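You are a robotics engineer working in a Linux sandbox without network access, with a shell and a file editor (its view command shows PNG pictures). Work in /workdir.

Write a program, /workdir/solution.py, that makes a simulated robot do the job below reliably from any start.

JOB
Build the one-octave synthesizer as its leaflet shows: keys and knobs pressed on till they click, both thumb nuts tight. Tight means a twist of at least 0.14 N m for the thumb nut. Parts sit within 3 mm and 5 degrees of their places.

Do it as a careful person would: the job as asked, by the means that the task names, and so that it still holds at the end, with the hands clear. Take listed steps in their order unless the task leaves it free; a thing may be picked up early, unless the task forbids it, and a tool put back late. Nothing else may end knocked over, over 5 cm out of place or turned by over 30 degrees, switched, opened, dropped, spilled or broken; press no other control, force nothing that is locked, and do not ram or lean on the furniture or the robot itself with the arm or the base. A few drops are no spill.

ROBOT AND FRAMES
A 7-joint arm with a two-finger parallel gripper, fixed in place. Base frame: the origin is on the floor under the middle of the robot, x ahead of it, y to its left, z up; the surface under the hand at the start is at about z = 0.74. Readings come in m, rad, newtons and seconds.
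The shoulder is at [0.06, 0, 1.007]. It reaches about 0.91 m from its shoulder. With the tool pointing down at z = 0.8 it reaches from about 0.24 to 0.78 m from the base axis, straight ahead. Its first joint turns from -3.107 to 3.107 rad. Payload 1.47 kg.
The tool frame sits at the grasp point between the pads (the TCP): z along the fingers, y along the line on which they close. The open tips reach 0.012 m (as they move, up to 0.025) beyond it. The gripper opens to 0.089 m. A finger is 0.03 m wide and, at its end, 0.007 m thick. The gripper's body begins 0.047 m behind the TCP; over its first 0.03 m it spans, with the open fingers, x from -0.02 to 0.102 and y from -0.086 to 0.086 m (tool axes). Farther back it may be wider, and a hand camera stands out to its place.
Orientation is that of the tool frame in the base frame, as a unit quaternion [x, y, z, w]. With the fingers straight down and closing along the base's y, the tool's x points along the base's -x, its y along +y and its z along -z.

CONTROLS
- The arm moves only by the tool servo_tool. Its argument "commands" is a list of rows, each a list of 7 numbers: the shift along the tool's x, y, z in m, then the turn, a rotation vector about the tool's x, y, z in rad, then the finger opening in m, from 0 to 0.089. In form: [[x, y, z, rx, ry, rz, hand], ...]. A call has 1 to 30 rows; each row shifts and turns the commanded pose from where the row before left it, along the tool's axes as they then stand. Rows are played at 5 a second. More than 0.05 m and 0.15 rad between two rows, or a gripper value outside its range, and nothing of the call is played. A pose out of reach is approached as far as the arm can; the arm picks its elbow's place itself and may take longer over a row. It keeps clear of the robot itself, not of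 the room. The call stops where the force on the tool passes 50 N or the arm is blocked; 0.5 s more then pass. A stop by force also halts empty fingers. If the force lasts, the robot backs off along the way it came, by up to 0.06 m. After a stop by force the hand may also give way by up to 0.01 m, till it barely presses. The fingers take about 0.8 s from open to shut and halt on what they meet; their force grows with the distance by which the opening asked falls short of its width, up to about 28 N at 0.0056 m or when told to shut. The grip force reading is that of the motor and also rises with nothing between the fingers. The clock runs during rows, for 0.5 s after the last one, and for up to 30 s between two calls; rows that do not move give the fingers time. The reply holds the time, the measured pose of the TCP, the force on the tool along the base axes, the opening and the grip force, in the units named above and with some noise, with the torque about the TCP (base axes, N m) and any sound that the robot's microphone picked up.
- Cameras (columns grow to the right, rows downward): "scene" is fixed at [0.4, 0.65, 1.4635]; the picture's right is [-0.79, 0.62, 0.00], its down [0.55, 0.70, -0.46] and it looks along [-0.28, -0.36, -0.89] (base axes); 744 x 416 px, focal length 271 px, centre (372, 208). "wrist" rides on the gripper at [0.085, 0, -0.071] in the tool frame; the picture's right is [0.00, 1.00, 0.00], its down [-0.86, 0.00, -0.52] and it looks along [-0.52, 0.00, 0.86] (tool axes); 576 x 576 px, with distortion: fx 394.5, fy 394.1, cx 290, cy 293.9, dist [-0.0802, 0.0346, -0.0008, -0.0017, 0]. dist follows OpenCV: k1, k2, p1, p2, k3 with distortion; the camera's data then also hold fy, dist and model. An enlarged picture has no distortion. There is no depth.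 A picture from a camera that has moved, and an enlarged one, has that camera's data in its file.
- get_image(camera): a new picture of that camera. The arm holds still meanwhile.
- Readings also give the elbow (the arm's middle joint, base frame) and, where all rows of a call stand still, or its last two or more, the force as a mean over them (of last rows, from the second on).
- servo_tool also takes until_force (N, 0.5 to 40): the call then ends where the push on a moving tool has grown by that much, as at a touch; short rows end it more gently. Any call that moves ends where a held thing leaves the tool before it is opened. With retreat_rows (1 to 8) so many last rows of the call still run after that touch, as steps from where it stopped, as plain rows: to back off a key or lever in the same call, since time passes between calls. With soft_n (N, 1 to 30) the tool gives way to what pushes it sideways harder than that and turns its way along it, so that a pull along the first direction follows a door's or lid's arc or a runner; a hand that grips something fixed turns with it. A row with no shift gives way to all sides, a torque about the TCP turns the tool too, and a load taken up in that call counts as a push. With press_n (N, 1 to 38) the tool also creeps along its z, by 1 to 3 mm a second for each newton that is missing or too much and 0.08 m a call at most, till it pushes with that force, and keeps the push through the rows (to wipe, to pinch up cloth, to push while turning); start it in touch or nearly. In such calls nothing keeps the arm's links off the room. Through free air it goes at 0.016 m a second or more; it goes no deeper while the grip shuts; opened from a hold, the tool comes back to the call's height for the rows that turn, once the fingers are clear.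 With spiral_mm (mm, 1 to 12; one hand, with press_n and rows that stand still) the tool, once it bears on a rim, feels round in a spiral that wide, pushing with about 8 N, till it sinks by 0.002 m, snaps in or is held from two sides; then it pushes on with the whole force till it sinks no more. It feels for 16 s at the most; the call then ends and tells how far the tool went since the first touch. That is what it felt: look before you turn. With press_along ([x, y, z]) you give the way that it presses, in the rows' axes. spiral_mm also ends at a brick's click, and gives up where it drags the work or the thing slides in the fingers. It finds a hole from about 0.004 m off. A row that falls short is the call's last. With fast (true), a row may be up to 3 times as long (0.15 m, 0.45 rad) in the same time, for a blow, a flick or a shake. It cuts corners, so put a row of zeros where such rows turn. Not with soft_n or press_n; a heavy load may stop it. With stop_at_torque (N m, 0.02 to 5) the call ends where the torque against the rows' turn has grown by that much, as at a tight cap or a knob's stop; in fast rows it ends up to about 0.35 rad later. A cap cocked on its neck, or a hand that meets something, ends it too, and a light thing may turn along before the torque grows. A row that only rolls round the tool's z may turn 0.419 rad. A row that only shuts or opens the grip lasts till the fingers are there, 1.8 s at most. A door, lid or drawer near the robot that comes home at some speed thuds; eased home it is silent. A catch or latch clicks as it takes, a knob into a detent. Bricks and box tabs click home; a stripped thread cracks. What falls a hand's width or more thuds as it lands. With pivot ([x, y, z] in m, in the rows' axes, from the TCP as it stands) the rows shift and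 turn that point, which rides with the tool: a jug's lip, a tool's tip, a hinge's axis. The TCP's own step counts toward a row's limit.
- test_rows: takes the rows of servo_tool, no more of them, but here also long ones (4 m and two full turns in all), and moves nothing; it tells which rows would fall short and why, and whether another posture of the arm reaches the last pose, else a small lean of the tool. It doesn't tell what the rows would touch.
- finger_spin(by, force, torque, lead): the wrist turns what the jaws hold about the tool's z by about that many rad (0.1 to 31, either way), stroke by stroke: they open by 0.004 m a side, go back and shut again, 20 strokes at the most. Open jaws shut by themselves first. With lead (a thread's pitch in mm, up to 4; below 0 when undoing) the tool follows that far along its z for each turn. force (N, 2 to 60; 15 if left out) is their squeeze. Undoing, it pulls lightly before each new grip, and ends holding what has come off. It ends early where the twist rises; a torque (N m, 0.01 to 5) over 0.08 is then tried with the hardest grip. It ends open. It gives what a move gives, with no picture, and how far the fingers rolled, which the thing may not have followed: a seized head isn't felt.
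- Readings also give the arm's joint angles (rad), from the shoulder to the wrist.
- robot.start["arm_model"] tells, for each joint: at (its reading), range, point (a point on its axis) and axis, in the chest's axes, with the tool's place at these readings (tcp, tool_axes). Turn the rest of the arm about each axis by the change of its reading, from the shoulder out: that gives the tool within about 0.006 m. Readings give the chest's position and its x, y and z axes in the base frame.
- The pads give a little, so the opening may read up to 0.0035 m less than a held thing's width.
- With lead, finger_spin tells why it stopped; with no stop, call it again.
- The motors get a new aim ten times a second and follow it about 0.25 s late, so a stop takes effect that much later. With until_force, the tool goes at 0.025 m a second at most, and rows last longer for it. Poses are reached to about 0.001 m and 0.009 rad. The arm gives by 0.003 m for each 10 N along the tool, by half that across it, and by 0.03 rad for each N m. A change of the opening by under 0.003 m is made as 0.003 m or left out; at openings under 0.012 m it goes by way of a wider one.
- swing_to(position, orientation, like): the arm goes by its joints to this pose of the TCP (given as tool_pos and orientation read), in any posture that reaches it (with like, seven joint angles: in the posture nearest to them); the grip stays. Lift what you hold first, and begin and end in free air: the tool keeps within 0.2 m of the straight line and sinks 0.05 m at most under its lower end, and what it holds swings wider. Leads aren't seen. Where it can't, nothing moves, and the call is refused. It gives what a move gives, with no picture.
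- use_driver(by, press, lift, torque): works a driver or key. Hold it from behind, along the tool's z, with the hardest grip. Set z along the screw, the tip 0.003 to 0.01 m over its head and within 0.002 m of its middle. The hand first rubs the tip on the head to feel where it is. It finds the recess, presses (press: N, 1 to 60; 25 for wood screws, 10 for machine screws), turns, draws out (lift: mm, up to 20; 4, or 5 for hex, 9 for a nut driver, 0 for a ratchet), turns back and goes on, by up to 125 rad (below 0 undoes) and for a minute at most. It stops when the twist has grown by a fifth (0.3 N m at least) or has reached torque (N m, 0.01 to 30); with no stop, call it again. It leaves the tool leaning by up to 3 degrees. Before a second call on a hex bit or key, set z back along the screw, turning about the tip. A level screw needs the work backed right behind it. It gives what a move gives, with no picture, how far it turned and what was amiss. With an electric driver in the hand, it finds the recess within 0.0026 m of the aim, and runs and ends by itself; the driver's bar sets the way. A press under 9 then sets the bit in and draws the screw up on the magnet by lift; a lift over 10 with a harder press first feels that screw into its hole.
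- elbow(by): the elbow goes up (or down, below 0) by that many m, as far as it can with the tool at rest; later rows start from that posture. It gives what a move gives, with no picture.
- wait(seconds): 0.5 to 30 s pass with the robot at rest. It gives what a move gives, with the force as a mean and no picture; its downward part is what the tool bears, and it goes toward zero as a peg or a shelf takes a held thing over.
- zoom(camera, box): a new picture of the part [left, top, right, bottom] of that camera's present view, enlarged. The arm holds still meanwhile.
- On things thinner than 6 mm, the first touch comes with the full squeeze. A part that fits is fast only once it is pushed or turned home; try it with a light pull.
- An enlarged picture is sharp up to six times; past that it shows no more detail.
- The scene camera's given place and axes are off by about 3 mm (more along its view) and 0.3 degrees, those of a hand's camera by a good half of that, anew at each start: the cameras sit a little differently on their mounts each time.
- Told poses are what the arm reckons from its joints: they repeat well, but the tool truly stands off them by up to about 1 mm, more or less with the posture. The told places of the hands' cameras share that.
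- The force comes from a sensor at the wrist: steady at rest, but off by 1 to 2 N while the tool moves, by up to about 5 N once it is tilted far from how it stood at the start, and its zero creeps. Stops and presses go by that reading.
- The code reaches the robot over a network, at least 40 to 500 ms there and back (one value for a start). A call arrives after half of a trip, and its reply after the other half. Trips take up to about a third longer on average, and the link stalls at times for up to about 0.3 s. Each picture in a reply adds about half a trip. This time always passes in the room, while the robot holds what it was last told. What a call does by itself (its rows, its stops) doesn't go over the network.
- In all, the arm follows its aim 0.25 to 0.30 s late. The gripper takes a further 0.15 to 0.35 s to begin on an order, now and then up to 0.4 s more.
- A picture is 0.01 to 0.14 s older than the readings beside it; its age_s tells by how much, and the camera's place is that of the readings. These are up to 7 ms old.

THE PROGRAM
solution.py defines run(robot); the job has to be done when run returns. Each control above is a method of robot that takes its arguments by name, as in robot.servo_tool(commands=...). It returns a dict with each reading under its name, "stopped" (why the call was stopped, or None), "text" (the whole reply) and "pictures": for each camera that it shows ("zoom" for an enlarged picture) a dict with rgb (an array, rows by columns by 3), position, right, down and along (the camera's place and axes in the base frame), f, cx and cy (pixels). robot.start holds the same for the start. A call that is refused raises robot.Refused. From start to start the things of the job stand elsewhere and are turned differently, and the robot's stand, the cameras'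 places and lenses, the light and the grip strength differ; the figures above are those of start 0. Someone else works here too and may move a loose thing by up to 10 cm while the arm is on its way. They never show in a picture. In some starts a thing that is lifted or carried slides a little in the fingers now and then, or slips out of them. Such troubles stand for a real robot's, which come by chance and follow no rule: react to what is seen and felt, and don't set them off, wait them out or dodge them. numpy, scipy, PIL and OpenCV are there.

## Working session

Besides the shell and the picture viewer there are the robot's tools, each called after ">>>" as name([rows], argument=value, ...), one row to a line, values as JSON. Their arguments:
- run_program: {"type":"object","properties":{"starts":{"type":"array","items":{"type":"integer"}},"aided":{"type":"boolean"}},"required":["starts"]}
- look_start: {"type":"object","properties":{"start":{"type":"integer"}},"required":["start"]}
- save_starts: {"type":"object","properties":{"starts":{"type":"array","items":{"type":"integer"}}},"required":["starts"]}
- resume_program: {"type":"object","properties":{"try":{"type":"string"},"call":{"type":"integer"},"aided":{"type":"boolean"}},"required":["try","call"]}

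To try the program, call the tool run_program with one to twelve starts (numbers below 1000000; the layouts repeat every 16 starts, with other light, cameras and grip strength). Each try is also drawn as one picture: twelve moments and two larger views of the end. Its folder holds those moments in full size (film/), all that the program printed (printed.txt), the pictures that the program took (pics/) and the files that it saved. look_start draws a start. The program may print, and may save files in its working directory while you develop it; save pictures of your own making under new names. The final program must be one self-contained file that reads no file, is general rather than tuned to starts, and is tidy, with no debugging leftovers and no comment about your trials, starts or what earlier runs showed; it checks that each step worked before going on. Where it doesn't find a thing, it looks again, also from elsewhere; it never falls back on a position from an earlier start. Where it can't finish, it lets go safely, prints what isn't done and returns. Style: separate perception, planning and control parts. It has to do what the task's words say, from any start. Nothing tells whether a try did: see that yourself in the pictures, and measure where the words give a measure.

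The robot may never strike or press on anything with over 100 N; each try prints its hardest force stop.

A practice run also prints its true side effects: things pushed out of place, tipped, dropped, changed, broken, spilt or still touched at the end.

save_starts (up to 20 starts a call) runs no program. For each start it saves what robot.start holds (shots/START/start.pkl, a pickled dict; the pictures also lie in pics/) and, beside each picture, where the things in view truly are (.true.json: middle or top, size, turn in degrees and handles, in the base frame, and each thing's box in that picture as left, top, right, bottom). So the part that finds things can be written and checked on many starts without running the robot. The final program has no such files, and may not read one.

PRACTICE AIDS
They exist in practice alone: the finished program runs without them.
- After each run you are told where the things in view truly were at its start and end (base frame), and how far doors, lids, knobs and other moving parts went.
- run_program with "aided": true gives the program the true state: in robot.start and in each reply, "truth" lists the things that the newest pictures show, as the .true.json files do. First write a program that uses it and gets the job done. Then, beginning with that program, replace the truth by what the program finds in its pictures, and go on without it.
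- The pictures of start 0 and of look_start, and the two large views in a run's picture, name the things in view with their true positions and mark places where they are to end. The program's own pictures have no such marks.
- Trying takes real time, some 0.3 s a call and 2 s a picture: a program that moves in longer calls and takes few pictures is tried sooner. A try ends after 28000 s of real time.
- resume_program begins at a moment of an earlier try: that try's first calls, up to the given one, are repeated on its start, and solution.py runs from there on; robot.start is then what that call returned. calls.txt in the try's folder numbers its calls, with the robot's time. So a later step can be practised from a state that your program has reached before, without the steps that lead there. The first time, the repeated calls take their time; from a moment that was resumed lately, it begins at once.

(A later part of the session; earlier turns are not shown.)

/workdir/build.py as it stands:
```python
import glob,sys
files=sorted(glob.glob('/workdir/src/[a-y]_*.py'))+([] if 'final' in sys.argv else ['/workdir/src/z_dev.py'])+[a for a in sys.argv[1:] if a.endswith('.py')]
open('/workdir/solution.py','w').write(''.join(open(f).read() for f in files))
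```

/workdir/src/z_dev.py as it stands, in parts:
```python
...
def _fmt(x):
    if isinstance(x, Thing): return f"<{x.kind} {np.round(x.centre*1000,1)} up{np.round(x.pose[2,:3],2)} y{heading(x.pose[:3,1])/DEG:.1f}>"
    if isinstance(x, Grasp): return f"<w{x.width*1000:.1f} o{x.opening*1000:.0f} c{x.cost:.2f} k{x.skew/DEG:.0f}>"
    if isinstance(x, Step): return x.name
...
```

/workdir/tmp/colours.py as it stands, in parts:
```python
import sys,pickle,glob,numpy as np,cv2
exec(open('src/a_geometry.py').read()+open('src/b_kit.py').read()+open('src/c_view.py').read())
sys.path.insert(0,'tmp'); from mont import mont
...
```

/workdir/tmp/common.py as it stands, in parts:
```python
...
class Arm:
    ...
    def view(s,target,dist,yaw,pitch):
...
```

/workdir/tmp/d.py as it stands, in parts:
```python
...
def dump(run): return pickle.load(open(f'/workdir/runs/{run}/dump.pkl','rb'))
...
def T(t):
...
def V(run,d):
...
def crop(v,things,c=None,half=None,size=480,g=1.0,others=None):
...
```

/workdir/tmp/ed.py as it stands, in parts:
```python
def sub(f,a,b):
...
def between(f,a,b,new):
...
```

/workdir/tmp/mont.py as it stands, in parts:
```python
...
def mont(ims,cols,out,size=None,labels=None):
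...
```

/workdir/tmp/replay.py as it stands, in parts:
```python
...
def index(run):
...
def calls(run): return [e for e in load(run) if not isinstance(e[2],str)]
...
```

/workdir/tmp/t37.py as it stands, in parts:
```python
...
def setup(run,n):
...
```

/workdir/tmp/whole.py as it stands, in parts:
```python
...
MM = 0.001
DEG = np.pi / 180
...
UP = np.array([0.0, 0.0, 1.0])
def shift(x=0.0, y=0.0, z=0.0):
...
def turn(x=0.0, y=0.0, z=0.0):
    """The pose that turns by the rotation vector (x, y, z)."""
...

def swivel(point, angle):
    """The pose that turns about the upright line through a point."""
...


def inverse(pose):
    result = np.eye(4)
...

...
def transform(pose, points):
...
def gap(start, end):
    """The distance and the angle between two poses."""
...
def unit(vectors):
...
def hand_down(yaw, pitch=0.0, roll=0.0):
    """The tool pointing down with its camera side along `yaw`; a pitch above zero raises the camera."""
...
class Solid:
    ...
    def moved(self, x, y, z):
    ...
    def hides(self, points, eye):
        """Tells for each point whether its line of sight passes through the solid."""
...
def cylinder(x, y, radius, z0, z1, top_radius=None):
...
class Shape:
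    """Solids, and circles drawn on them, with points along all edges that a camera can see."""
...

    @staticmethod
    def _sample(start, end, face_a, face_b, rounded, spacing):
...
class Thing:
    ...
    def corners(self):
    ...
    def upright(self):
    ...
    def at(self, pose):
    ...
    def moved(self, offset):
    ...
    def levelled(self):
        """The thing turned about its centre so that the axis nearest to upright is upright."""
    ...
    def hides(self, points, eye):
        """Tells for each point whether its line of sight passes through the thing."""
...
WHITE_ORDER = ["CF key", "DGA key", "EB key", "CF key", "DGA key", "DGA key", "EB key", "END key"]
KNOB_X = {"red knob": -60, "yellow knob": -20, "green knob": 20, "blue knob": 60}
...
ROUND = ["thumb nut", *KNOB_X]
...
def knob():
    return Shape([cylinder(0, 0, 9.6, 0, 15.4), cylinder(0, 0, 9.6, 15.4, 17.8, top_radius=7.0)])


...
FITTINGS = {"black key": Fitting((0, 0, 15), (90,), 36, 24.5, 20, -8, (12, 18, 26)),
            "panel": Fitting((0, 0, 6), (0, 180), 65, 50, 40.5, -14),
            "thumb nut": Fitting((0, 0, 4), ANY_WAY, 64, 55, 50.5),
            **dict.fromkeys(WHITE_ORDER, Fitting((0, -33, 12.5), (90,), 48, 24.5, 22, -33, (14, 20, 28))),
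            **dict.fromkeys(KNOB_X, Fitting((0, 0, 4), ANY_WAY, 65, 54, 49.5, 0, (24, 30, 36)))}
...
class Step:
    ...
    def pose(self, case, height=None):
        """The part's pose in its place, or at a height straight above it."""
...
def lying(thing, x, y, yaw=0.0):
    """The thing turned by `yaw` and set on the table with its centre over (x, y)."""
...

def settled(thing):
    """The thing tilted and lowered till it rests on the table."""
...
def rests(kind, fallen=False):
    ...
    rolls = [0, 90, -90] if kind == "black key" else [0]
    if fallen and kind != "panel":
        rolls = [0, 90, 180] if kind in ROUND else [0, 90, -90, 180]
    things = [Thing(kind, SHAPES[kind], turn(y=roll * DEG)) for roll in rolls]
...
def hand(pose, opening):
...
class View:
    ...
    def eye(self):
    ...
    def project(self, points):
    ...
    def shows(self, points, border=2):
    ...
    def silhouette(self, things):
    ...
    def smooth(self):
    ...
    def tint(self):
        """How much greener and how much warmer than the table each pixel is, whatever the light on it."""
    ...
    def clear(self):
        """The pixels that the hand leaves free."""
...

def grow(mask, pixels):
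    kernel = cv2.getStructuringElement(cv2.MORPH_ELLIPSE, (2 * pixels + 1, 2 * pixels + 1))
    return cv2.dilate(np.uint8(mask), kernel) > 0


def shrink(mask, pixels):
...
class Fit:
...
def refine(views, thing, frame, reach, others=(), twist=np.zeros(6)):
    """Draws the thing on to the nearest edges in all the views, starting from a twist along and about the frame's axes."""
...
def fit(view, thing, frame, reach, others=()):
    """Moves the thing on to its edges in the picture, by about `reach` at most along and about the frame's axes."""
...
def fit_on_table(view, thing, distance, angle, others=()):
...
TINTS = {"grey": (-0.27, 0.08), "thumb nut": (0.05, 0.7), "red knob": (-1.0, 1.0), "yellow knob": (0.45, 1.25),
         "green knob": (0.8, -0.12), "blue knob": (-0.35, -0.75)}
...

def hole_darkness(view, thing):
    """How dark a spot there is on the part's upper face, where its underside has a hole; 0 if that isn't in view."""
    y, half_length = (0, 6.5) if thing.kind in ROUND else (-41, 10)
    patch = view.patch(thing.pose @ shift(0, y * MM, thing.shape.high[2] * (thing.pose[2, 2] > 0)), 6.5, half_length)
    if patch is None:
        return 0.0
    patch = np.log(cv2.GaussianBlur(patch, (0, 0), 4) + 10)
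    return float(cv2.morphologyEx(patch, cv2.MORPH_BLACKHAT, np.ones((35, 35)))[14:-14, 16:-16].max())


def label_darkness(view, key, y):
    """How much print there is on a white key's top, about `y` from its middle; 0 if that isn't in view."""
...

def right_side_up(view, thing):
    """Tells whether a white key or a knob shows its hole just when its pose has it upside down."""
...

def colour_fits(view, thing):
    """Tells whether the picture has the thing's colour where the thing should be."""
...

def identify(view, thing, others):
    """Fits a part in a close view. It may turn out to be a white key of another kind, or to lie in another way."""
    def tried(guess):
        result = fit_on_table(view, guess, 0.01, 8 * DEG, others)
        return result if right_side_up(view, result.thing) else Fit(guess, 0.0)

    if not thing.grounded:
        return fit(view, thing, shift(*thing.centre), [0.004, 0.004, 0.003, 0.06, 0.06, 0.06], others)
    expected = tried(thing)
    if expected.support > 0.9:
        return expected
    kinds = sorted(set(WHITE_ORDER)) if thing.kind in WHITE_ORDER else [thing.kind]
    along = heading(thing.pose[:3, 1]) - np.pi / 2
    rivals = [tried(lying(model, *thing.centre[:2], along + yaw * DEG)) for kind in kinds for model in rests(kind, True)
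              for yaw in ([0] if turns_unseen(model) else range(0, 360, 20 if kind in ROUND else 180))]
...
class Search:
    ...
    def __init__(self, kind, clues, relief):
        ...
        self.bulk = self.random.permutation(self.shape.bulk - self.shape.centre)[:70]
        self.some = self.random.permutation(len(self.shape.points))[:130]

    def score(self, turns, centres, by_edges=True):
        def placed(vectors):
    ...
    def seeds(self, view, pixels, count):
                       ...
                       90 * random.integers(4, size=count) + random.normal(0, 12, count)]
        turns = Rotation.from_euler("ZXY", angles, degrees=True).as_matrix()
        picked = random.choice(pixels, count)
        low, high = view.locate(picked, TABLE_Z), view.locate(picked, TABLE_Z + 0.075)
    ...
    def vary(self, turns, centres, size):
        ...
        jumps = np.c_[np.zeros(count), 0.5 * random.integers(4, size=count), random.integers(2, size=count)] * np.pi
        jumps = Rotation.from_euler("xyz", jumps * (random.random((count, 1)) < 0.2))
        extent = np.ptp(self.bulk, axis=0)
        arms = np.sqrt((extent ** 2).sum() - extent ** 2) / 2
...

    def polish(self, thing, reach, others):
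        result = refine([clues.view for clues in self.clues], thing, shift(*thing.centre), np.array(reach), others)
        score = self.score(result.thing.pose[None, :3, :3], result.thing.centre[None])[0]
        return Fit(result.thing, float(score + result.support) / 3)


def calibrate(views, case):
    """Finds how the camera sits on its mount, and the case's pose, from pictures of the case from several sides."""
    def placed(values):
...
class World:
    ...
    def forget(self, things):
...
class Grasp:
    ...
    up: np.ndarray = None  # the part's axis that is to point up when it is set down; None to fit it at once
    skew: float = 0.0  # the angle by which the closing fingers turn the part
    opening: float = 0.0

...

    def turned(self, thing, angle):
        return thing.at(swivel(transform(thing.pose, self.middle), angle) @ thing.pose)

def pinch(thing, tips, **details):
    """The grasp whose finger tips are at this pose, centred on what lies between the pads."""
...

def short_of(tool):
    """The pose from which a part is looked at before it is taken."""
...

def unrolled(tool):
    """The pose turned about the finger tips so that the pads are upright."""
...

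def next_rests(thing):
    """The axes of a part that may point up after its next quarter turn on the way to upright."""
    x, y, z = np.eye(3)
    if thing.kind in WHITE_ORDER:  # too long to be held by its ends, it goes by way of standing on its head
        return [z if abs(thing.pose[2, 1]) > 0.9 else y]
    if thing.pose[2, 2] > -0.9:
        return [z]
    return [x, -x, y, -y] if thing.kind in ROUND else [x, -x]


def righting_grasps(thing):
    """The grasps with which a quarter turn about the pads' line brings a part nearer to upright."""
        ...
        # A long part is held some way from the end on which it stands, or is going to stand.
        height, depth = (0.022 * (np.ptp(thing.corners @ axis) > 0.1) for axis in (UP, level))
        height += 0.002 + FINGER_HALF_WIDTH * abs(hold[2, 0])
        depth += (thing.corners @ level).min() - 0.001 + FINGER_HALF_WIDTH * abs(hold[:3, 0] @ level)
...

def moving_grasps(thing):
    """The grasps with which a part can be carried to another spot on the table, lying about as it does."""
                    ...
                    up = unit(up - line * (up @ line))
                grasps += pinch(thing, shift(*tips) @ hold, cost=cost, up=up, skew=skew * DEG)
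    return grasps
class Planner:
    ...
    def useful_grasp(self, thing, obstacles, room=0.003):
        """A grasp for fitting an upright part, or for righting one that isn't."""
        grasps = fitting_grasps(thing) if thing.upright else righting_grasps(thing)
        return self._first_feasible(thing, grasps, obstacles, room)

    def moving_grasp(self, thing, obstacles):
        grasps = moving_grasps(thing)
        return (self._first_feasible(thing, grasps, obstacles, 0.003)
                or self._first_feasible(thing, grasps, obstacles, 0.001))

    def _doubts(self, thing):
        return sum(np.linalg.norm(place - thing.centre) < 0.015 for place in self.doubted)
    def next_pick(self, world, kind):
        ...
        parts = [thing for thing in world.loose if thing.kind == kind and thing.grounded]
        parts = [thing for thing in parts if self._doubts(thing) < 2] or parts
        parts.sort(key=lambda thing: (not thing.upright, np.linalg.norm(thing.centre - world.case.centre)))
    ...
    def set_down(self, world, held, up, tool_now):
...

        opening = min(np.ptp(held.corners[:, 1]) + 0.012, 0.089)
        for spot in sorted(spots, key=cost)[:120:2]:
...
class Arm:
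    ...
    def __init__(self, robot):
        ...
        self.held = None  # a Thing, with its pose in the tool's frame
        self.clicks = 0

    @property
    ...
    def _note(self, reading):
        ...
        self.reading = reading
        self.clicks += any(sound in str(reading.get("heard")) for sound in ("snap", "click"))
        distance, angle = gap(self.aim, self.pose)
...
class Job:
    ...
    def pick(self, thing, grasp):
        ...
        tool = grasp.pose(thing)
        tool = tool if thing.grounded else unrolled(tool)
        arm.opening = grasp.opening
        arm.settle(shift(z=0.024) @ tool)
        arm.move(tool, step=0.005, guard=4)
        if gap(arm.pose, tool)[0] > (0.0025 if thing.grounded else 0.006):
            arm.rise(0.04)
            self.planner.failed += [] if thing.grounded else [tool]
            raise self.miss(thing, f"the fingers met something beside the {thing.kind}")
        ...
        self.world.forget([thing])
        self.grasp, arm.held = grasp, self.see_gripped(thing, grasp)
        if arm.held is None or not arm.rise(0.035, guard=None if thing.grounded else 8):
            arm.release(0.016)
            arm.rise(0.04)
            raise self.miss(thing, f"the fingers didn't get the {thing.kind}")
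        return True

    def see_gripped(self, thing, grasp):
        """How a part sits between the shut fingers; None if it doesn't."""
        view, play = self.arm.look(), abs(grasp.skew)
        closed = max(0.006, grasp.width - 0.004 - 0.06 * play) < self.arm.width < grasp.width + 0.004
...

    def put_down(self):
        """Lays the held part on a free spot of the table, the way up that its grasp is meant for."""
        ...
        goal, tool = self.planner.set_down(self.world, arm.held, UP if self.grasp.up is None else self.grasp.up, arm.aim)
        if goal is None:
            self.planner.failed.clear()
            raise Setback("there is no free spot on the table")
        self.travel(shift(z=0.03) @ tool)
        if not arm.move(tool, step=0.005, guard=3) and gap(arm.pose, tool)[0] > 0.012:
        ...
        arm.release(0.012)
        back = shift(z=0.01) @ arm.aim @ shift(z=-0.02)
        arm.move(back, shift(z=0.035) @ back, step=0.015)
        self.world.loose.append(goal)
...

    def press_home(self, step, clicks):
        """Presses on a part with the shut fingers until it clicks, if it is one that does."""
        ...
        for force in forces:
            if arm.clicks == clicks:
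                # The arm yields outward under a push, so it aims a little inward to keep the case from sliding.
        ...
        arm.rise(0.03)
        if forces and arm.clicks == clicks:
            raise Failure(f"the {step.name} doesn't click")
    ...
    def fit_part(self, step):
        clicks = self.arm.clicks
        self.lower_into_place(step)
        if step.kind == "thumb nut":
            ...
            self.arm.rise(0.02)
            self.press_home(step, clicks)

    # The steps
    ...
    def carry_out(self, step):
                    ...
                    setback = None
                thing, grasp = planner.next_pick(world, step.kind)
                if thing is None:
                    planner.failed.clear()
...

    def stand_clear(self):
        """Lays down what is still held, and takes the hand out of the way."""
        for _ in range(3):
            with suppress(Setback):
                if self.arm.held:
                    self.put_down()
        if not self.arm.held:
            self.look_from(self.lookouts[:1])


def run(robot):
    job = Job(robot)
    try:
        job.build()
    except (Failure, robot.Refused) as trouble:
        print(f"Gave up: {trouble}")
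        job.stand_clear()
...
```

View /workdir/tmp/m.png

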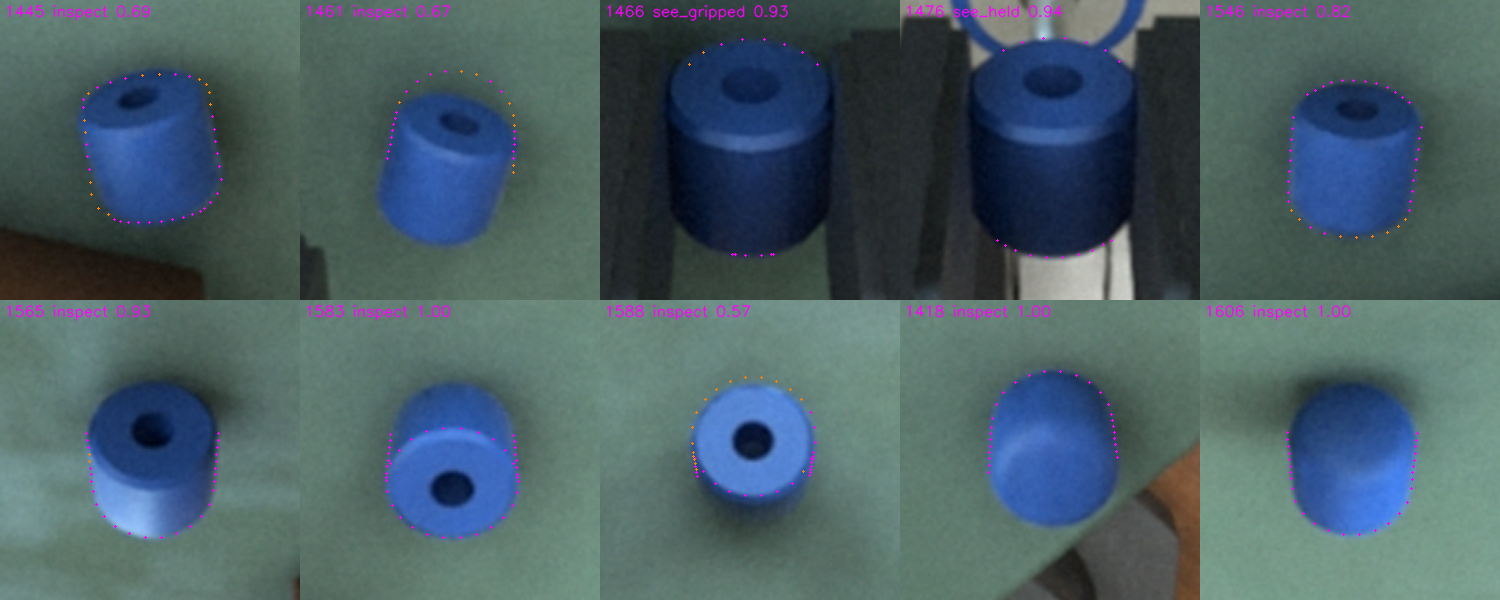

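```bash
cd /workdir
cat > tmp/t40.py <<'E'
from d import *
import glob
def dark(view,knob):
    size = int(0.004 * view.focal[0] / np.linalg.norm(view.eye - knob.centre))
    light=np.log(view.smooth.max(2) + 10)
    d = cv2.morphologyEx(light, cv2.MORPH_BLACKHAT, cv2.getStructuringElement(cv2.MORPH_ELLIPSE,(2*size+1,)*2))
    d *= shrink(view.silhouette([knob]), size // 2) & view.clear
    _,m,_,p=cv2.minMaxLoc(d)
    return m,np.linalg.norm(view.project(knob.pose[:3,3])-p)/size*4
new=Shape([cylinder(0, 0, 9.6, 0, 15.4,9.6), cylinder(0, 0, 9.5, 15.4, 17.8, top_radius=7.0)],[(0,0,0,3.0)])
for r in sorted(glob.glob('runs/02[13]_*')):
    run=os.path.basename(r); o=[]
    for d in dump(run):
        if d['who']=='inspect' and d['out'][0] in KNOB_X:
            v=V(run,d['view']); t=T(d['out']); m,off=dark(v,t)
            f=fit_on_table(v,replace(t,shape=new),0.01,8*DEG)
            face=-unit(v.eye-t.centre)@t.pose[:3,2]
            o.append(f"{d['n']}{t.kind[0]} d{m:.2f}" + (f" o{off:.0f} f{face:.1f}" if m>0.12 or not t.upright else '') + f" s{d['support']:.2f}>{f.support:.2f} {np.linalg.norm(f.thing.centre-t.centre)*1000:.1f}")
    print(run[-2:],' | '.join(o))
E
cd tmp && cd .. && python3 tmp/t40.py
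```

```text
35 750r d0.02 s1.00>1.00 0.3 | 787y d0.03 s1.00>1.00 0.2 | 833g d0.19 o7 f-0.9 s1.00>0.95 0.2 | 871b d0.04 s1.00>1.00 0.2
36 991r d0.07 s1.00>1.00 0.3 | 1026y d0.03 s1.00>1.00 0.3 | 1063g d0.02 s1.00>0.97 0.1 | 1098b d0.21 o8 f-0.9 s1.00>1.00 0.3
37 823r d0.04 s1.00>1.00 0.3 | 874y d0.04 s1.00>1.00 0.1 | 890y d0.04 s1.00>1.00 0.2 | 929g d0.13 o8 f-0.9 s0.92>0.82 0.4 | 945g d0.13 o8 f-0.9 s0.86>0.88 0.2 | 981b d0.14 o8 f-0.9 s0.93>0.97 0.3
39 836r d0.06 s1.00>1.00 0.3 | 875y d0.04 s1.00>1.00 0.1 | 891y d0.06 s1.00>1.00 0.3 | 927g d0.07 s1.00>0.95 0.2 | 963b d0.04 s1.00>1.00 0.2 | 979b d0.04 s1.00>0.93 0.2
41 807r d0.04 s1.00>1.00 0.3 | 844y d0.06 s1.00>1.00 0.3 | 882g d0.07 s1.00>0.97 0.2 | 918b d0.05 s1.00>1.00 0.2
43 914r d0.04 s1.00>1.00 0.2 | 930r d0.05 s1.00>1.00 0.2 | 972y d0.04 s1.00>1.00 0.2 | 1011g d0.20 o8 f-0.8 s1.00>0.97 0.2 | 1050b d0.04 s1.00>1.00 0.2
46 881r d0.02 s1.00>1.00 0.2 | 897r d0.02 s1.00>1.00 0.2 | 932y d0.01 s1.00>0.97 0.3 | 971g d0.13 o7 f-0.9 s0.82>0.72 0.2 | 1005b d0.02 s0.96>0.85 0.2
48 1230r d0.03 s1.00>1.00 0.3 | 1273y d0.04 s1.00>1.00 0.4 | 1314g d0.18 o8 f-0.9 s1.00>0.97 0.2 | 1353b d0.10 s1.00>1.00 0.3
49 
50 1180r d0.03 s1.00>1.00 0.3 | 1196r d0.03 s1.00>1.00 0.4 | 1235y d0.03 s1.00>1.00 0.3 | 1263y d0.09 s0.96>0.91 0.3 | 1279y d0.05 s1.00>1.00 0.4 | 1319g d0.02 s1.00>0.97 0.1 | 1345g d0.08 o9 f-0.3 s0.83>0.78 0.1 | 1361g d0.32 o16 f-0.8 s1.00>0.90 0.6 | 1379g d0.03 s1.00>0.95 0.2 | 1418b d0.10 s1.00>1.00 0.3 | 1445b d0.65 o3 f-0.3 s0.69>0.78 0.1 | 1461b d0.46 o1 f-0.8 s0.67>0.72 3.9 | 1546b d0.42 o15 f-0.5 s0.82>0.80 0.1 | 1549b d0.49 o16 f-0.5 s0.82>0.80 0.0 | 1565b d1.14 o7 f-0.8 s0.93>0.90 1.1 | 1583b d1.14 o1 f0.9 s1.00>0.94 0.4 | 1588b d1.35 o1 f1.0 s0.57>0.65 1.0 | 1606b d0.32 o16 f-0.9 s1.00>0.85 0.9 | 1626b d0.04 s1.00>1.00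 0.3
51 
```

```bash
cd /workdir && cat > tmp/t41.py <<'E'
from d import *
import glob
D=[]
for r in sorted(glob.glob('runs/02[13]_*')):
    run=os.path.basename(r)
    for d in dump(run):
        if d['who'] in('inspect','see_gripped') and d['out'][0] in KNOB_X and d['support']>0.9 and T(d['out']).upright: D.append((d['who'],V(run,d['view']),T(d['out'])))
for z,r in ((15.4,7),(14.8,7),(14.2,7),(14.8,6.4),(14.2,6.4),(14.5,7.5)):
    new=Shape([cylinder(0, 0, 9.6, 0, z,9.6), cylinder(0, 0, 9.5, z, 17.8, top_radius=r)],[(0,0,0,3.0)])
    for who in('inspect','see_gripped'):
        R_=[]
        for w,v,t in D:
            if w==who:
                f=fit_on_table(v,replace(t,shape=new),0.003,8*DEG)
                R_.append([f.support,*((f.thing.centre-t.centre)@v.hand.pose[:3,:2]*1000)])
        print(z,r,who,len(R_),np.round(np.mean(R_,0),2),np.round(np.std(R_,0),2))
E
python3 tmp/t41.py
```

```text
15.4 7 inspect 45 [0.98 0.24 0.01] [0.04 0.06 0.02]
15.4 7 see_gripped 46 [ 0.98  0.01 -0.03] [0.04 0.12 0.08]
14.8 7 inspect 45 [0.99 0.09 0.  ] [0.03 0.06 0.01]
14.8 7 see_gripped 46 [ 0.97 -0.13 -0.03] [0.04 0.09 0.1 ]
14.2 7 inspect 45 [ 1.   -0.12 -0.  ] [0.01 0.13 0.02]
14.2 7 see_gripped 46 [ 0.9  -0.1  -0.02] [0.07 0.06 0.07]
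14.8 6.4 inspect 45 [0.99 0.08 0.  ] [0.03 0.06 0.01]
14.8 6.4 see_gripped 46 [ 0.92 -0.38 -0.03] [0.13 0.25 0.12]
14.2 6.4 inspect 45 [ 1.   -0.06 -0.  ] [0.01 0.08 0.01]
14.2 6.4 see_gripped 46 [ 0.74 -0.45 -0.09] [0.15 0.25 0.23]
14.5 7.5 inspect 45 [ 0.99  0.03 -0.  ] [0.02 0.1  0.02]
14.5 7.5 see_gripped 46 [ 0.91 -0.01  0.  ] [0.09 0.1  0.09]
```

```bash
cd /workdir && cat tmp/ed.py && cat > tmp/e1.py <<'E'
from ed import *
sub('b_kit', '''    return Shape([cylinder(0, 0, 9.6, 0, 15.4), cylinder(0, 0, 9.6, 15.4, 17.8, top_radius=7.0)])
''', '''    solids = [cylinder(0, 0, 9.6, 0, 14.8, top_radius=9.6), cylinder(0, 0, 9.5, 14.8, 17.8, top_radius=7.2)]
    return Shape(solids, [(0, 0, 0, 3)])
''')
between('d_find', 'def hole_darkness', 'def label_darkness', '''def hole_darkness(view, thing):
    """How dark a spot there is on the part's upper face, where its underside has a hole; 0 if that isn't in view."""
    y, half_length = (0, 6.5) if thing.kind in ROUND else (-41, 10)
    patch = view.patch(thing.pose @ shift(0, y * MM, thing.shape.high[2] * (thing.pose[2, 2] > 0)), 6.5, half_length)
    if patch is None:
        return 0.0
    patch = np.log(cv2.GaussianBlur(patch, (0, 0), 4) + 10)
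    return float(cv2.morphologyEx(patch, cv2.MORPH_BLACKHAT, np.ones((35, 35)))[14:-14, 16:-16].max())


''')
between('d_find', 'def right_side_up', 'def colour_fits', '''def right_way_round(view, thing):
    """Tells whether a white key or a knob shows its hole just when, and just where, its pose has it in view."""
    if thing.kind in WHITE_ORDER and abs(thing.pose[2, 2]) > 0.8:
        return (hole_darkness(view, thing) > 0.2) == (thing.pose[2, 2] < 0)
    if thing.kind not in KNOB_X:
        return True
    radius = int(0.004 * view.focal[0] / np.linalg.norm(view.eye - thing.centre)) + 1
    darkness = cv2.morphologyEx(np.log(view.smooth.max(2) + 10), cv2.MORPH_BLACKHAT, disc(radius))
    _, depth, _, spot = cv2.minMaxLoc(darkness * (shrink(view.silhouette([thing]), 2 * radius // 3) & view.clear))
    facing = unit(thing.centre - view.eye) @ thing.pose[:3, 2]
    if depth < 0.3:
        return facing < 0.5
    return facing > 0 and np.linalg.norm(view.project(thing.pose[:3, 3]) - spot) < 1.2 * radius


def by_its_rings(views, thing):
    """Of the four poses in which the panel has the same outline, the one that the colours of its rings speak for."""
    circle = cylinder(0, 9, 11.7, 12, 13).corners[:24]

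    def evidence(twin):
        total = 0.0
        for view, (kind, x) in product(views, KNOB_X.items()):
            points = transform(twin.pose, circle + (x * MM, 0, 0))
            if unit(view.eye - points[0]) @ twin.pose[:3, 2] > 0.1:
                pixels = tuple(np.int32(view.project(points[view.shows(points)]) + 0.5).T[::-1])
                colour = (view.tint[pixels] - TINTS["grey"]) @ unit(np.subtract(TINTS[kind], TINTS["grey"]))
                total += (colour - 0.2)[view.clear[pixels]].sum()
        return total

    centre = shift(*thing.shape.centre)
    twins = [thing.at(thing.pose @ centre @ turn(*axis * np.pi) @ inverse(centre)) for axis in np.eye(3)]
    return max([thing, *twins], key=evidence) if thing.kind == "panel" else thing


''')
between('d_find', 'def identify', '    kinds = sorted', '''def identify(view, thing, others):
    """Fits a part in a close view. It may turn out to be a white key of another kind, or to lie in another way."""
    def tried(guess):
        if guess.grounded:
            result = fit_on_table(view, guess, 0.01, 8 * DEG, others)
        else:
            result = fit(view, guess, shift(*guess.centre), [0.004, 0.004, 0.003, 0.06, 0.06, 0.06], others)
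        doubtful = guess.grounded and not right_way_round(view, result.thing)
        return Fit(guess, 0.0) if doubtful else Fit(by_its_rings([view], result.thing), result.support)

    expected = tried(thing)
    if expected.support > 0.9 or not thing.grounded or thing.kind == "panel":
        return expected
''')
sub('c_view', '''def grow(mask, pixels):
    kernel = cv2.getStructuringElement(cv2.MORPH_ELLIPSE, (2 * pixels + 1, 2 * pixels + 1))
    return cv2.dilate(np.uint8(mask), kernel) > 0
''', '''def disc(radius):
    return cv2.getStructuringElement(cv2.MORPH_ELLIPSE, (2 * radius + 1, 2 * radius + 1))


def grow(mask, pixels):
    return cv2.dilate(np.uint8(mask), disc(pixels)) > 0
''')
sub('b_kit', '''    if fallen and kind != "panel":
''', '''    if fallen:
''')
sub('d_find', '''        self.some = self.random.permutation(len(self.shape.points))[:130]
''', '''        self.some = self.random.permutation(len(self.shape.points))[:130]
        self.lengthwise = Rotation.from_euler("z", 90 * (kind == "panel"), degrees=True)  # lays its length along y
''')
sub('d_find', '''        turns = Rotation.from_euler("ZXY", angles, degrees=True).as_matrix()
''', '''        turns = (Rotation.from_euler("ZXY", angles, degrees=True) * self.lengthwise).as_matrix()
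''')
sub('d_find', '''        jumps = Rotation.from_euler("xyz", jumps * (random.random((count, 1)) < 0.2))
''', '''        jumps *= random.random((count, 1)) < 0.2
        jumps = self.lengthwise.inv() * Rotation.from_euler("xyz", jumps) * self.lengthwise
''')
between('d_find', '    def polish', 'def calibrate', '''    def polish(self, thing, reach, others):
        views = [clues.view for clues in self.clues]
        result = refine(views, by_its_rings(views, thing), shift(*thing.centre), np.array(reach), others)
        score = self.score(result.thing.pose[None, :3, :3], result.thing.centre[None])[0]
        return Fit(by_its_rings(views, result.thing), float(score + result.support) / 3)


''')

between('e_plan', 'def short_of', 'def unrolled', '''def lifted(tool, height):
    """The pose from which the fingers come down to a grasp, in the plane of their pads."""
    return shift(*height * unit(UP - tool[:3, 1] * tool[2, 1])) @ tool


def short_of(tool):
    """The pose from which a part is looked at before it is taken."""
    return lifted(tool, 0.022) @ shift(z=-0.028)


''')
between('e_plan', 'def next_rests', 'def righting_grasps', '''def next_rests(thing):
    """The axes of a part that may point up after its next quarter turn on the way to upright."""
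    x, y, z = np.eye(3)
    if thing.kind in WHITE_ORDER:  # too long to be held by its ends, it goes by way of standing on its head
        return [z if abs(thing.pose[2, 1]) > 0.9 else y]
    if thing.pose[2, 2] > -0.9:
        return [z]
    return [x, -x, y, -y] if thing.kind in ROUND else [x, -x]


''')
sub('e_plan', '''        height, depth = (0.022 * (np.ptp(thing.corners @ axis) > 0.1) for axis in (UP, level))
''', '''        height, depth = (max(0.0, 0.5 * np.ptp(thing.corners @ axis) - 0.035) for axis in (UP, level))
''')
sub('e_plan', '''def moving_grasps(thing):''', '''def panel_grasps(thing):
    """The grasps with the pads flat on a panel that leans, lies on the case or stands on a long edge.

    Held by its faces, it is set down on a slant, so that it tips on to its underside.
    """
    grasps = []
    for quarter, yaw, offset in product((0, 1, -1), (0, np.pi), np.arange(-6, 7) * 0.01):
        side = turn(x=quarter * np.pi / 2)
        frame = thing.pose @ shift(*thing.shape.centre) @ side
        ways = product((0.012, 0.017), (0, 20, 40, -20)) if quarter else product((-0.004, -0.001, 0.002), [0])
        for height, pitch in ways if frame[2, 2] > 0.45 else ():
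            tips = frame @ shift(offset, 0, height) @ hand_down(yaw, pitch * DEG)
            cost = 0.3 * abs(quarter) + 10 * abs(offset) + abs(pitch) / 50 + 60 * (height - 0.012 * abs(quarter))
            grasps += pinch(thing, tips, cost=cost, up=unit(UP + 0.84 * side[:3, 2]))
    return grasps


def moving_grasps(thing):''')
sub('e_plan', '''        grasps = fitting_grasps(thing) if thing.upright else righting_grasps(thing)
        return''', '''        if thing.upright:
            grasps = fitting_grasps(thing)
        else:
            grasps = (thing.kind == "panel" and panel_grasps(thing)) or righting_grasps(thing)
        return''')
sub('e_plan', '''        grasps = moving_grasps(thing)
        return (self._first_feasible(thing, grasps, obstacles, 0.003)
                or self._first_feasible(thing, grasps, obstacles, 0.001))
''', '''        choices = [panel_grasps(thing)] * (thing.kind == "panel") + [moving_grasps(thing)]
        found = (self._first_feasible(thing, grasps, obstacles, room) for grasps in choices for room in (0.003, 0.001))
        return next(filter(None, found), None)
''')
between('e_plan', '        opening = min(np.ptp(held', '    @staticmethod', '''        opening, second_best = min(np.ptp(held.corners[:, 1]) + 0.012, 0.089), (None, None)
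        for spot in sorted(spots, key=cost)[:120:2]:
            tools = [self._gentlest(lying(rest, *spot[:2], yaw).pose @ inverse(held.pose), held, opening)
                     for yaw in np.arange(0, 360, 20) * DEG]
            for tool in sorted(tools, key=lambda tool: self._awkwardness(tool) + 0.2 * gap(tool, tool_now)[1]):
                goal = tipped_flat(held.at(tool @ held.pose))
                if (clearance([goal], obstacles) > 0.012 and clearance([hand(tool, opening)], obstacles) > 0.006
                        and self._accessible(tool, obstacles)):
                    if self.useful_grasp(goal, obstacles, 0.006):
                        return goal, tool
                    second_best = second_best if second_best[0] else (goal, tool)
        return second_best

''')
sub('b_kit', '''def settled(thing):''', '''def tipped_flat(thing):
    """The thing as it lies after tipping over its lowest edge on to the nearest face."""
    flat = lying(thing.levelled(), *thing.centre[:2])
    low = thing.corners[:, 2] < thing.corners[:, 2].min() + MM
    return flat.moved((thing.corners - flat.corners)[low].mean(0) * (1, 1, 0))


def settled(thing):''')

sub('f_control', '''        self.clicks = 0
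''', '''        self.clicked = False  # since the last part was taken
''')
sub('f_control', '''        self.clicks += any(''', '''        self.clicked |= any(''')
sub('g_job', '''        tool = tool if thing.grounded else unrolled(tool)
        arm.opening = grasp.opening
        arm.settle(shift(z=0.024) @ tool)
''', '''        tool = tool if thing.grounded or thing.kind == "panel" else unrolled(tool)
        arm.opening = grasp.opening
        arm.settle(lifted(tool, 0.024))
''')
sub('g_job', '''            arm.rise(0.04)
            self.planner.failed +=''', '''            arm.move(lifted(arm.aim, 0.04))
            self.planner.failed +=''')
sub('g_job', '''            arm.release(0.016)
            arm.rise(0.04)
            raise self.miss(thing, f"the fingers didn't get the {thing.kind}")
        return True
''', '''            arm.release(0.016)
            arm.move(lifted(arm.aim, 0.04))
            raise self.miss(thing, f"the fingers didn't get the {thing.kind}")
        arm.clicked = False
        return True
''')
sub('g_job', '''        back = shift(z=0.01) @ arm.aim @ shift(z=-0.02)
''', '''        back = lifted(arm.aim, 0.01) @ shift(z=-0.02)
''')
sub('g_job', 'def press_home(self, step, clicks):', 'def press_home(self, step):')
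sub('g_job', '            if arm.clicks == clicks:', '            if not arm.clicked:')
sub('g_job', '        if forces and arm.clicks == clicks:', '        if forces and not arm.clicked:')
sub('g_job', '''        clicks = self.arm.clicks
''', '')
sub('g_job', '''            self.press_home(step, clicks)
''', '''            self.press_home(step)

    def fell_into_place(self, step):
        """Tells whether a part that slipped has landed on its own pins; the hand then goes above it."""
        place = step.pose(self.world.case)
        for thing in self.world.loose:
            if (thing.kind == step.kind != "thumb nut" and not self.planner.doubts(thing)
                    and np.less(gap(thing.pose, place), (0.004, np.pi)).all() and thing.upright):
                self.arm.grip(0.02)
                self.travel(place @ shift(z=0.09) @ hand_down(FITTINGS[step.kind].yaws[0] * DEG))
                self.world.forget([thing])
                self.planner.doubted.append(thing.centre)
                return True
        return False
''')
sub('g_job', "np.less(gap(thing.pose, place), (0.004, np.pi)).all() and thing.upright", "gap(thing.pose, place)[0] < 0.004 and thing.upright")
sub('g_job', '''                thing, grasp = planner.next_pick(world, step.kind)
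''', '''                if self.fell_into_place(step):
                    return self.press_home(step)
                thing, grasp = planner.next_pick(world, step.kind)
''')
sub('e_plan', 'def _doubts(self, thing):', 'def doubts(self, thing):')
sub('e_plan', 'self._doubts(thing) < 2', 'self.doubts(thing) < 2')
sub('g_job', '''        if goal is None:
            self.planner.failed.clear()
            raise Setback("there is no free spot on the table")
''', '''        if goal is None:
            raise Failure(f"there is no free spot for the {arm.held.kind}")
''')
between('g_job', '    def stand_clear', 'def run(robot)', '''    def stand_clear(self):
        """Lays down what is still held, on the table or else on what is under it, and takes the hand away."""
        arm = self.arm
        for _ in range(3):
            with suppress(Setback, Failure, arm.robot.Refused):
                if arm.held:
                    self.put_down()
        with suppress(Setback, arm.robot.Refused):
            if arm.held:
                arm.rise(-lowest(carried(arm.aim, arm.width, arm.held)), guard=3)
                arm.release(0.012)
                arm.rise(0.08)
            self.look_from(self.lookouts[:1])


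''')
E
cd tmp && python3 e1.py && cd .. && python3 build.py && cat tmp/t37.py tmp/t35.py
```

```text
def sub(f,a,b):
    f='/workdir/src/'+f; s=open(f).read(); assert s.count(a)==1,(f,a,s.count(a)); open(f,'w').write(s.replace(a,b))
def between(f,a,b,new):
    f='/workdir/src/'+f; s=open(f).read(); assert s.count(a)==1,(f,a,s.count(a)); i=s.index(a); j=s.index(b,i+1) if b else len(s); open(f,'w').write(s[:i]+new+s[j:])Traceback (most recent call last):
  File "/workdir/tmp/e1.py", line 2, in <module>
    sub('b_kit', '''    return Shape([cylinder(0, 0, 9.6, 0, 15.4), cylinder(0, 0, 9.6, 15.4, 17.8, top_radius=7.0)])
    ~~~^^^^^^^^^^^^^^^^^^^^^^^^^^^^^^^^^^^^^^^^^^^^^^^^^^^^^^^^^^^^^^^^^^^^^^^^^^^^^^^^^^^^^^^^^^^^^^^^^^^^^^^^^^^^^^
    ''', '''    solids = [cylinder(0, 0, 9.6, 0, 14.8, top_radius=9.6), cylinder(0, 0, 9.5, 14.8, 17.8, top_radius=7.2)]
    ^^^^^^^^^^^^^^^^^^^^^^^^^^^^^^^^^^^^^^^^^^^^^^^^^^^^^^^^^^^^^^^^^^^^^^^^^^^^^^^^^^^^^^^^^^^^^^^^^^^^^^^^^^^^^^^^^^^^
        return Shape(solids, [(0, 0, 0, 3)])
        ^^^^^^^^^^^^^^^^^^^^^^^^^^^^^^^^^^^^
    ''')
    ^^^^
  File "/workdir/tmp/ed.py", line 2, in sub
    f='/workdir/src/'+f; s=open(f).read(); assert s.count(a)==1,(f,a,s.count(a)); open(f,'w').write(s.replace(a,b))
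                           ~~~~^^^
FileNotFoundError: [Errno 2] No such file or directory: '/workdir/src/b_kit'
```

```bash
cd /workdir && cat > tmp/ed.py <<'E'
def _p(f): return '/workdir/src/'+f+('' if f.endswith('.py') else '.py')
def sub(f,a,b):
    f=_p(f); s=open(f).read(); assert s.count(a)==1,(f,a,s.count(a)); open(f,'w').write(s.replace(a,b))
def between(f,a,b,new):
    f=_p(f); s=open(f).read(); assert s.count(a)==1,(f,a,s.count(a)); i=s.index(a); j=s.index(b,i+1) if b else len(s); open(f,'w').write(s[:i]+new+s[j:])
E
cd tmp && python3 e1.py && cd .. && python3 build.py && cat tmp/t37.py tmp/dev.py
```

```text
"""t37.py run:n ... offline stray search"""
from d import *
def setup(run,n):
    d=[d for d in dump(run) if d['who']=='stock' and d['n']>=int(n)][0]
    w=World.__new__(World); w.table=table(run); fx=[T(t) for t in d['fixtures']]; w.case=fx[0]; w.leaflet=fx[1] if len(fx)>1 else None
    w.loose=[T(t) for t in d['before']]; w.lost=d['lost']; p=d.get('portraits') or [d['portrait']]; w.portraits=[V(run,x) for x in p]
    return w,[V(run,x) for x in d['views']],d
def truth(run,n,kind,c):
    L=R.calls(run); ts=[t for i in range(n-8,n+1) for t in L[i][2].get('truth') or [] if kind.split()[0].lower() in t['name']]
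    if not ts: return ''
    t=min(ts,key=lambda t:np.linalg.norm(np.array(t['centre'])-c)); return f"err{np.round((c-t['centre'])*1000)} tilt{t['tilt']}"
if __name__=='__main__':
  ims=[];labs=[]
  for a in sys.argv[1:]:
    run,n=a.split(':'); w,vs,d=setup(run,n); t0=time.time(); kind=w.lost; found=[]; w._find_lost=lambda views: found.extend(World._find_lost(w,views)); w.update(vs,d['needed']); w.lost=kind
    found.sort(key=lambda r:-r.support)
    if not found: print(a,'nothing'); continue
    b=found[0].thing; print(a,w.lost,'%.0fs'%(time.time()-t0),[round(r.support,2) for r in found[:4]],'up',b.pose[2,:3].round(2),'tilt%.0f'%np.degrees(np.arccos(b.pose[2,2])),truth(run,d['n'],w.lost,b.centre))
    v=min(vs,key=lambda v:np.linalg.norm(v.project(b.centre)-288))
    ims.append(crop(v,[b],v.project(b.centre),110,245,others=[w.case])); labs.append(a[7:])
  mont(ims,6,'tmp/m.png',None,labs)
import sys,pickle,glob,json,time,os
sys.path.insert(0,'/workdir/tmp'); from mont import mont
SRC=''.join(open(f).read() for f in sorted(glob.glob('/workdir/src/[a-y]_*.py')))
open('/workdir/tmp/whole.py','w').write(SRC)
from whole import *
import whole
np.set_printoptions(precision=3,suppress=True,linewidth=200)
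CAMT=np.eye(4); CAMT[:3,3]=0.085,0,-0.071; CAMT[:3,:3]=np.array([[0,1,0],[-0.8551,0,-0.5184],[-0.5184,0,0.8551]]).T
def draw(v,things,scale=1,im=None,col=(255,0,255),others=None):
    if im is None: im=cv2.resize(v.rgb,None,fx=scale,fy=scale,interpolation=cv2.INTER_CUBIC)
    for t in things:
        e=Edges(v,t,[o for o in things if o is not t] if others is None else others,4)
        if len(e.pixels)==0: continue
        off,w=e.nearest(1.2)
        for u,k in zip((e.pixels+0.5)*scale-0.5,w):
            cv2.circle(im,(int(round(u[0])),int(round(u[1]))),0 if scale<1.5 else 1,col if k>0.2 else (255,128,0),-1)
    return im
```

```bash
cd /workdir && cat > tmp/t42.py <<'E'
from t37 import *
ims=[];labs=[]
for a in sys.argv[1:]:
    run,n=a.split(':'); w,vs,d=setup(run,n); kind=w.lost; t0=time.time(); w.update(vs,d['needed'])
    K=Kinematics(R.calls(run)[0][2]); P=Planner(K,CAMT)
    b=[t for t in w.loose if t.kind==kind][0]
    thing,g=P.next_pick(w,kind); print(a,kind,'up',b.pose[2,:3].round(2),'x.x %.2f'%(b.pose[:3,0]@w.case.pose[:3,0]),end=' ')
    if g:
        tool=g.pose(thing); print('w%.0f o%.0f c%.2f'%(g.width*1000,g.opening*1000,g.cost),'toolz',tool[:3,2].round(2),'up',g.up,end=' ')
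        if g.up is not None:
            goal,t=P.set_down(w,thing.at(inverse(g.tool)),g.up,tool); print('->',goal and goal.pose[2,:3].round(2),t is not None and t[:3,2].round(2),end=' ')
            if goal: print('route',P.route(K.solve(shift(z=0.035)@tool),shift(z=0.035)@tool,shift(z=0.03)@t,g.width,thing.at(inverse(g.tool)),w.obstacles(without=thing))[1] is not None,end=' ')
    print('%.0fs'%(time.time()-t0))
    v=min(vs,key=lambda v:np.linalg.norm(v.project(b.centre)-288))
    ims.append(crop(v,[b],v.project(b.centre),160,370,others=[w.case])); labs.append(a[7:])
mont(ims,4,'tmp/m.png',None,labs)
E
python3 tmp/t42.py 023_start51:1072 023_start51:1098 023_start51:1123 023_start51:1150 023_start49:957 023_start49:1000 023_start49:1026 023_start50:1441
```

```text
023_start51:1072 panel up [0. 0. 1.] x.x 1.00 w56 o72 c0.00 toolz [-0. -0. -1.] up None 17s
023_start51:1098 panel up [-0.    0.63  0.78] x.x 1.00 w51 o67 c2.40 toolz [ 0.18 -0.18 -0.97] up [0.    0.625 0.78 ] -> [0. 0. 1.] [ 0.24  0.09 -0.97] route True 14s
023_start51:1123 panel up [ 0.    0.93 -0.38] x.x 1.00 w12 o28 c0.30 toolz [ 0.26  0.27 -0.93] up [0.    0.643 0.766] -> [-0. -0.  1.] [ 0.66 -0.38 -0.64] route True 17s
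023_start51:1150 panel up [-0.  1.  0.] x.x 1.00 w12 o28 c0.30 toolz [-0. -0. -1.] up [0.    0.643 0.766] -> [ 0. -0.  1.] [ 0.66 -0.38 -0.64] route True 15s
023_start49:957 panel up [0. 0. 1.] x.x 0.79 w56 o65 c0.16 toolz [ 0.  0. -1.] up [0. 0. 1.] -> [-0.  0.  1.] [-0. -0. -1.] route True 13s
023_start49:1000 panel up [0.   0.63 0.78] x.x 1.00 w56 o72 c0.42 toolz [ 0.45  0.45 -0.78] up [0. 0. 1.] -> [-0.  0.  1.] [ 0. -0. -1.] route True 15s
023_start49:1026 panel up [ 0.  1. -0.] x.x 1.00 w12 o28 c0.30 toolz [ 0. -0. -1.] up [0.    0.643 0.766] -> [-0.  0.  1.] [-0.26  0.72 -0.64] route True 17s
023_start50:1441 blue knob up [0. 0. 1.] x.x 0.71 w19 o28 c0.00 toolz [-0. -0. -1.] up None 6s
```

View /workdir/tmp/m.png

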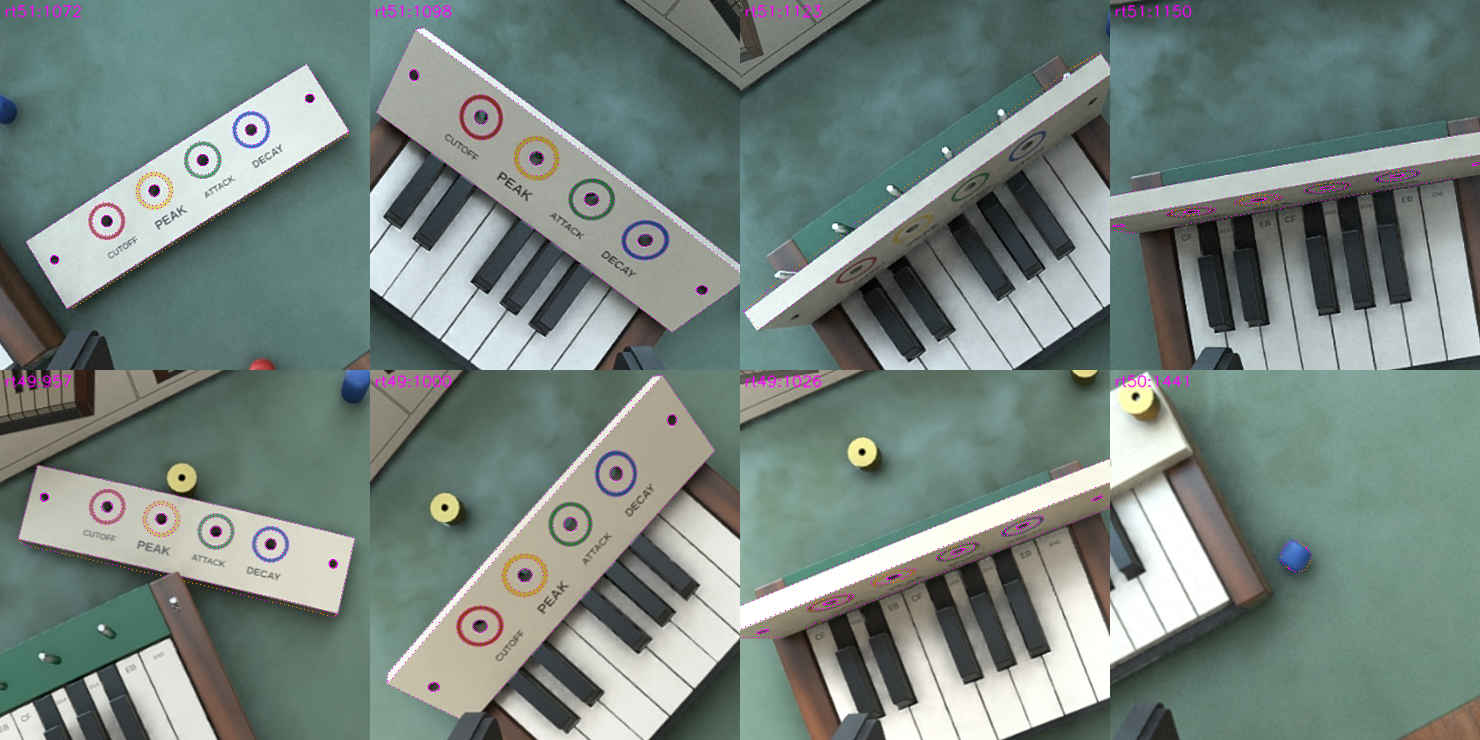

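```bash
cd /workdir && cat > tmp/t43.py <<'E'
from t37 import *
run,n='023_start51',1098
w,vs,d=setup(run,n); w.update(vs,d['needed'])
K=Kinematics(R.calls(run)[0][2]); P=Planner(K,CAMT)
b=[t for t in w.loose if t.kind=='panel'][0]; obs=w.obstacles(without=b)
print((inverse(w.case.pose)@b.pose)[:3,3]*1000,(inverse(w.case.pose)@w.leaflet.pose)[:3,3]*1000)
C=Counter()
for g in panel_grasps(b):
    tool=g.pose(b); m=[hand(tool,g.width+0.009)]
    C[(round(g.width*1000),'case',clearance(m,[w.case],0.01)>0.001,'leaf',clearance(m,[w.leaflet],0.01)>0.001,'self',clearance(m,[b],0.01)>0.001,'ik',K.solve(tool) is not None,'acc',P._accessible(tool,obs))]+=1
for k,v in sorted(C.items()): print(k,v)
E
python3 tmp/t43.py
```

```text
[-1.478 18.804 52.231] [ 66.53  180.863  -0.358]
(12, 'case', np.False_, 'leaf', True, 'self', np.True_, 'ik', False, 'acc', False) 111
(12, 'case', np.True_, 'leaf', True, 'self', np.True_, 'ik', False, 'acc', False) 97
(56, 'case', np.False_, 'leaf', True, 'self', np.True_, 'ik', True, 'acc', False) 78
```

```bash
cd /workdir && cat > tmp/e1.py <<'E'
from ed import *
sub('e_plan', '''    skew: float = 0.0  # the angle by which the closing fingers turn the part
''', '''    skew: tuple = (0, 0, 0)  # the turn that the closing fingers give the part, about its own axes
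''')
between('e_plan', '    def turned(self', 'def pinch', '''    def turned(self, thing, share=1.0):
        return thing.at(thing.pose @ shift(*self.middle) @ turn(*np.multiply(share, self.skew)) @ shift(*-self.middle))


''')
sub('e_plan', 'up=up, skew=skew * DEG)', 'up=up, skew=skew * DEG * up)')
between('e_plan', '''    grasps = []
    for quarter, yaw, offset''', 'def moving_grasps', '''    grasps = []
    by_edges = product([0], (-0.004, -0.001, 0.002), [0], [0])
    by_faces = product((90, -90), (0.012, 0.017), (0, 15, -15, 30, -30), (0, 25, -25))
    for roll, height, lean, pitch in (*by_edges, *by_faces):
        side = turn(x=roll * DEG)
        frame = thing.pose @ shift(*thing.shape.centre) @ side @ shift(z=height)
        if 0.45 < frame[2, 2] <= (frame @ turn(x=lean * DEG))[2, 2]:
            for offset, yaw in product(np.arange(-6, 7) * 0.01, (0, np.pi)):
                tips = frame @ shift(offset) @ turn(x=lean * DEG) @ hand_down(yaw, pitch * DEG)
                cost = 10 * abs(offset) + 60 * height - abs(roll) / 200 + abs(lean) / 25 + abs(pitch) / 50
                grasps += pinch(thing, tips, cost=cost, up=unit(UP + 0.84 * side[:3, 2]), skew=(lean * DEG, 0, 0))
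    return grasps


''')
between('g_job', '        view, play = ', '    def put_down', '''        view, play = self.arm.look(), np.linalg.norm(grasp.skew)
        closed = max(0.006, grasp.width - 0.004 - 0.06 * play) < self.arm.width < grasp.width + 0.004
        if not thing.grounded or self.world.case.hides(thing.centre[None], view.eye):
            held, thing = closed or (not thing.grounded and self.arm.width > 0.006), grasp.turned(thing)
        else:
            guesses = [grasp.turned(thing, share) for share in ((0, 0.5, 1) if play else [0])]
            fits = [fit_on_table(view, guess, 0.002 + 0.012 * play, 0.02 + play / 4, self.obstacles())
                    for guess in guesses]
            best = max(fits, key=lambda result: result.support)
            held, thing = closed and best.support > 0.3, best.thing
        return thing.at(inverse(view.hand.pose) @ thing.pose) if held else None

''')
between('a_geometry', 'def swivel', 'def inverse', '')
sub('z_dev', 'k{x.skew/DEG:.0f}', 'k{np.linalg.norm(x.skew)/DEG:.0f}')
E
cd tmp && python3 e1.py && cd .. && grep -n swivel src/*.py; python3 tmp/t42.py 023_start51:1098 023_start51:1150  023_start49:1000
cat > tmp/x_panel.py <<'E'

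_P, _F, _MAX, _KINDS = 1.0, (0.8, 1.0), 8, ('panel', 'thumb nut', 'red knob', 'yellow knob', 'green knob', 'blue knob')
E
sed -n '3,$p' tmp/x_drop.py >> tmp/x_panel.py; python3 build.py tmp/x_panel.py
```

```text
023_start51:1098 panel up [-0.    0.63  0.78] x.x 1.00 w19 o35 c1.47 toolz [-0.26 -0.26 -0.93] up [0.    0.643 0.766] -> [ 0. -0.  1.] [-0.12  0.32 -0.94] route True 12s
023_start51:1150 panel up [-0.  1.  0.] x.x 1.00 w12 o28 c0.27 toolz [-0. -0. -1.] up [0.    0.643 0.766] -> [ 0. -0.  1.] [ 0.66 -0.38 -0.64] route True 15s
023_start49:1000 panel up [0.   0.63 0.78] x.x 1.00 w17 o33 c1.37 toolz [-0.08 -0.67 -0.73] up [0.    0.643 0.766] -> [ 0. -0.  1.] [ 0.66  0.11 -0.74] route True 15s
```

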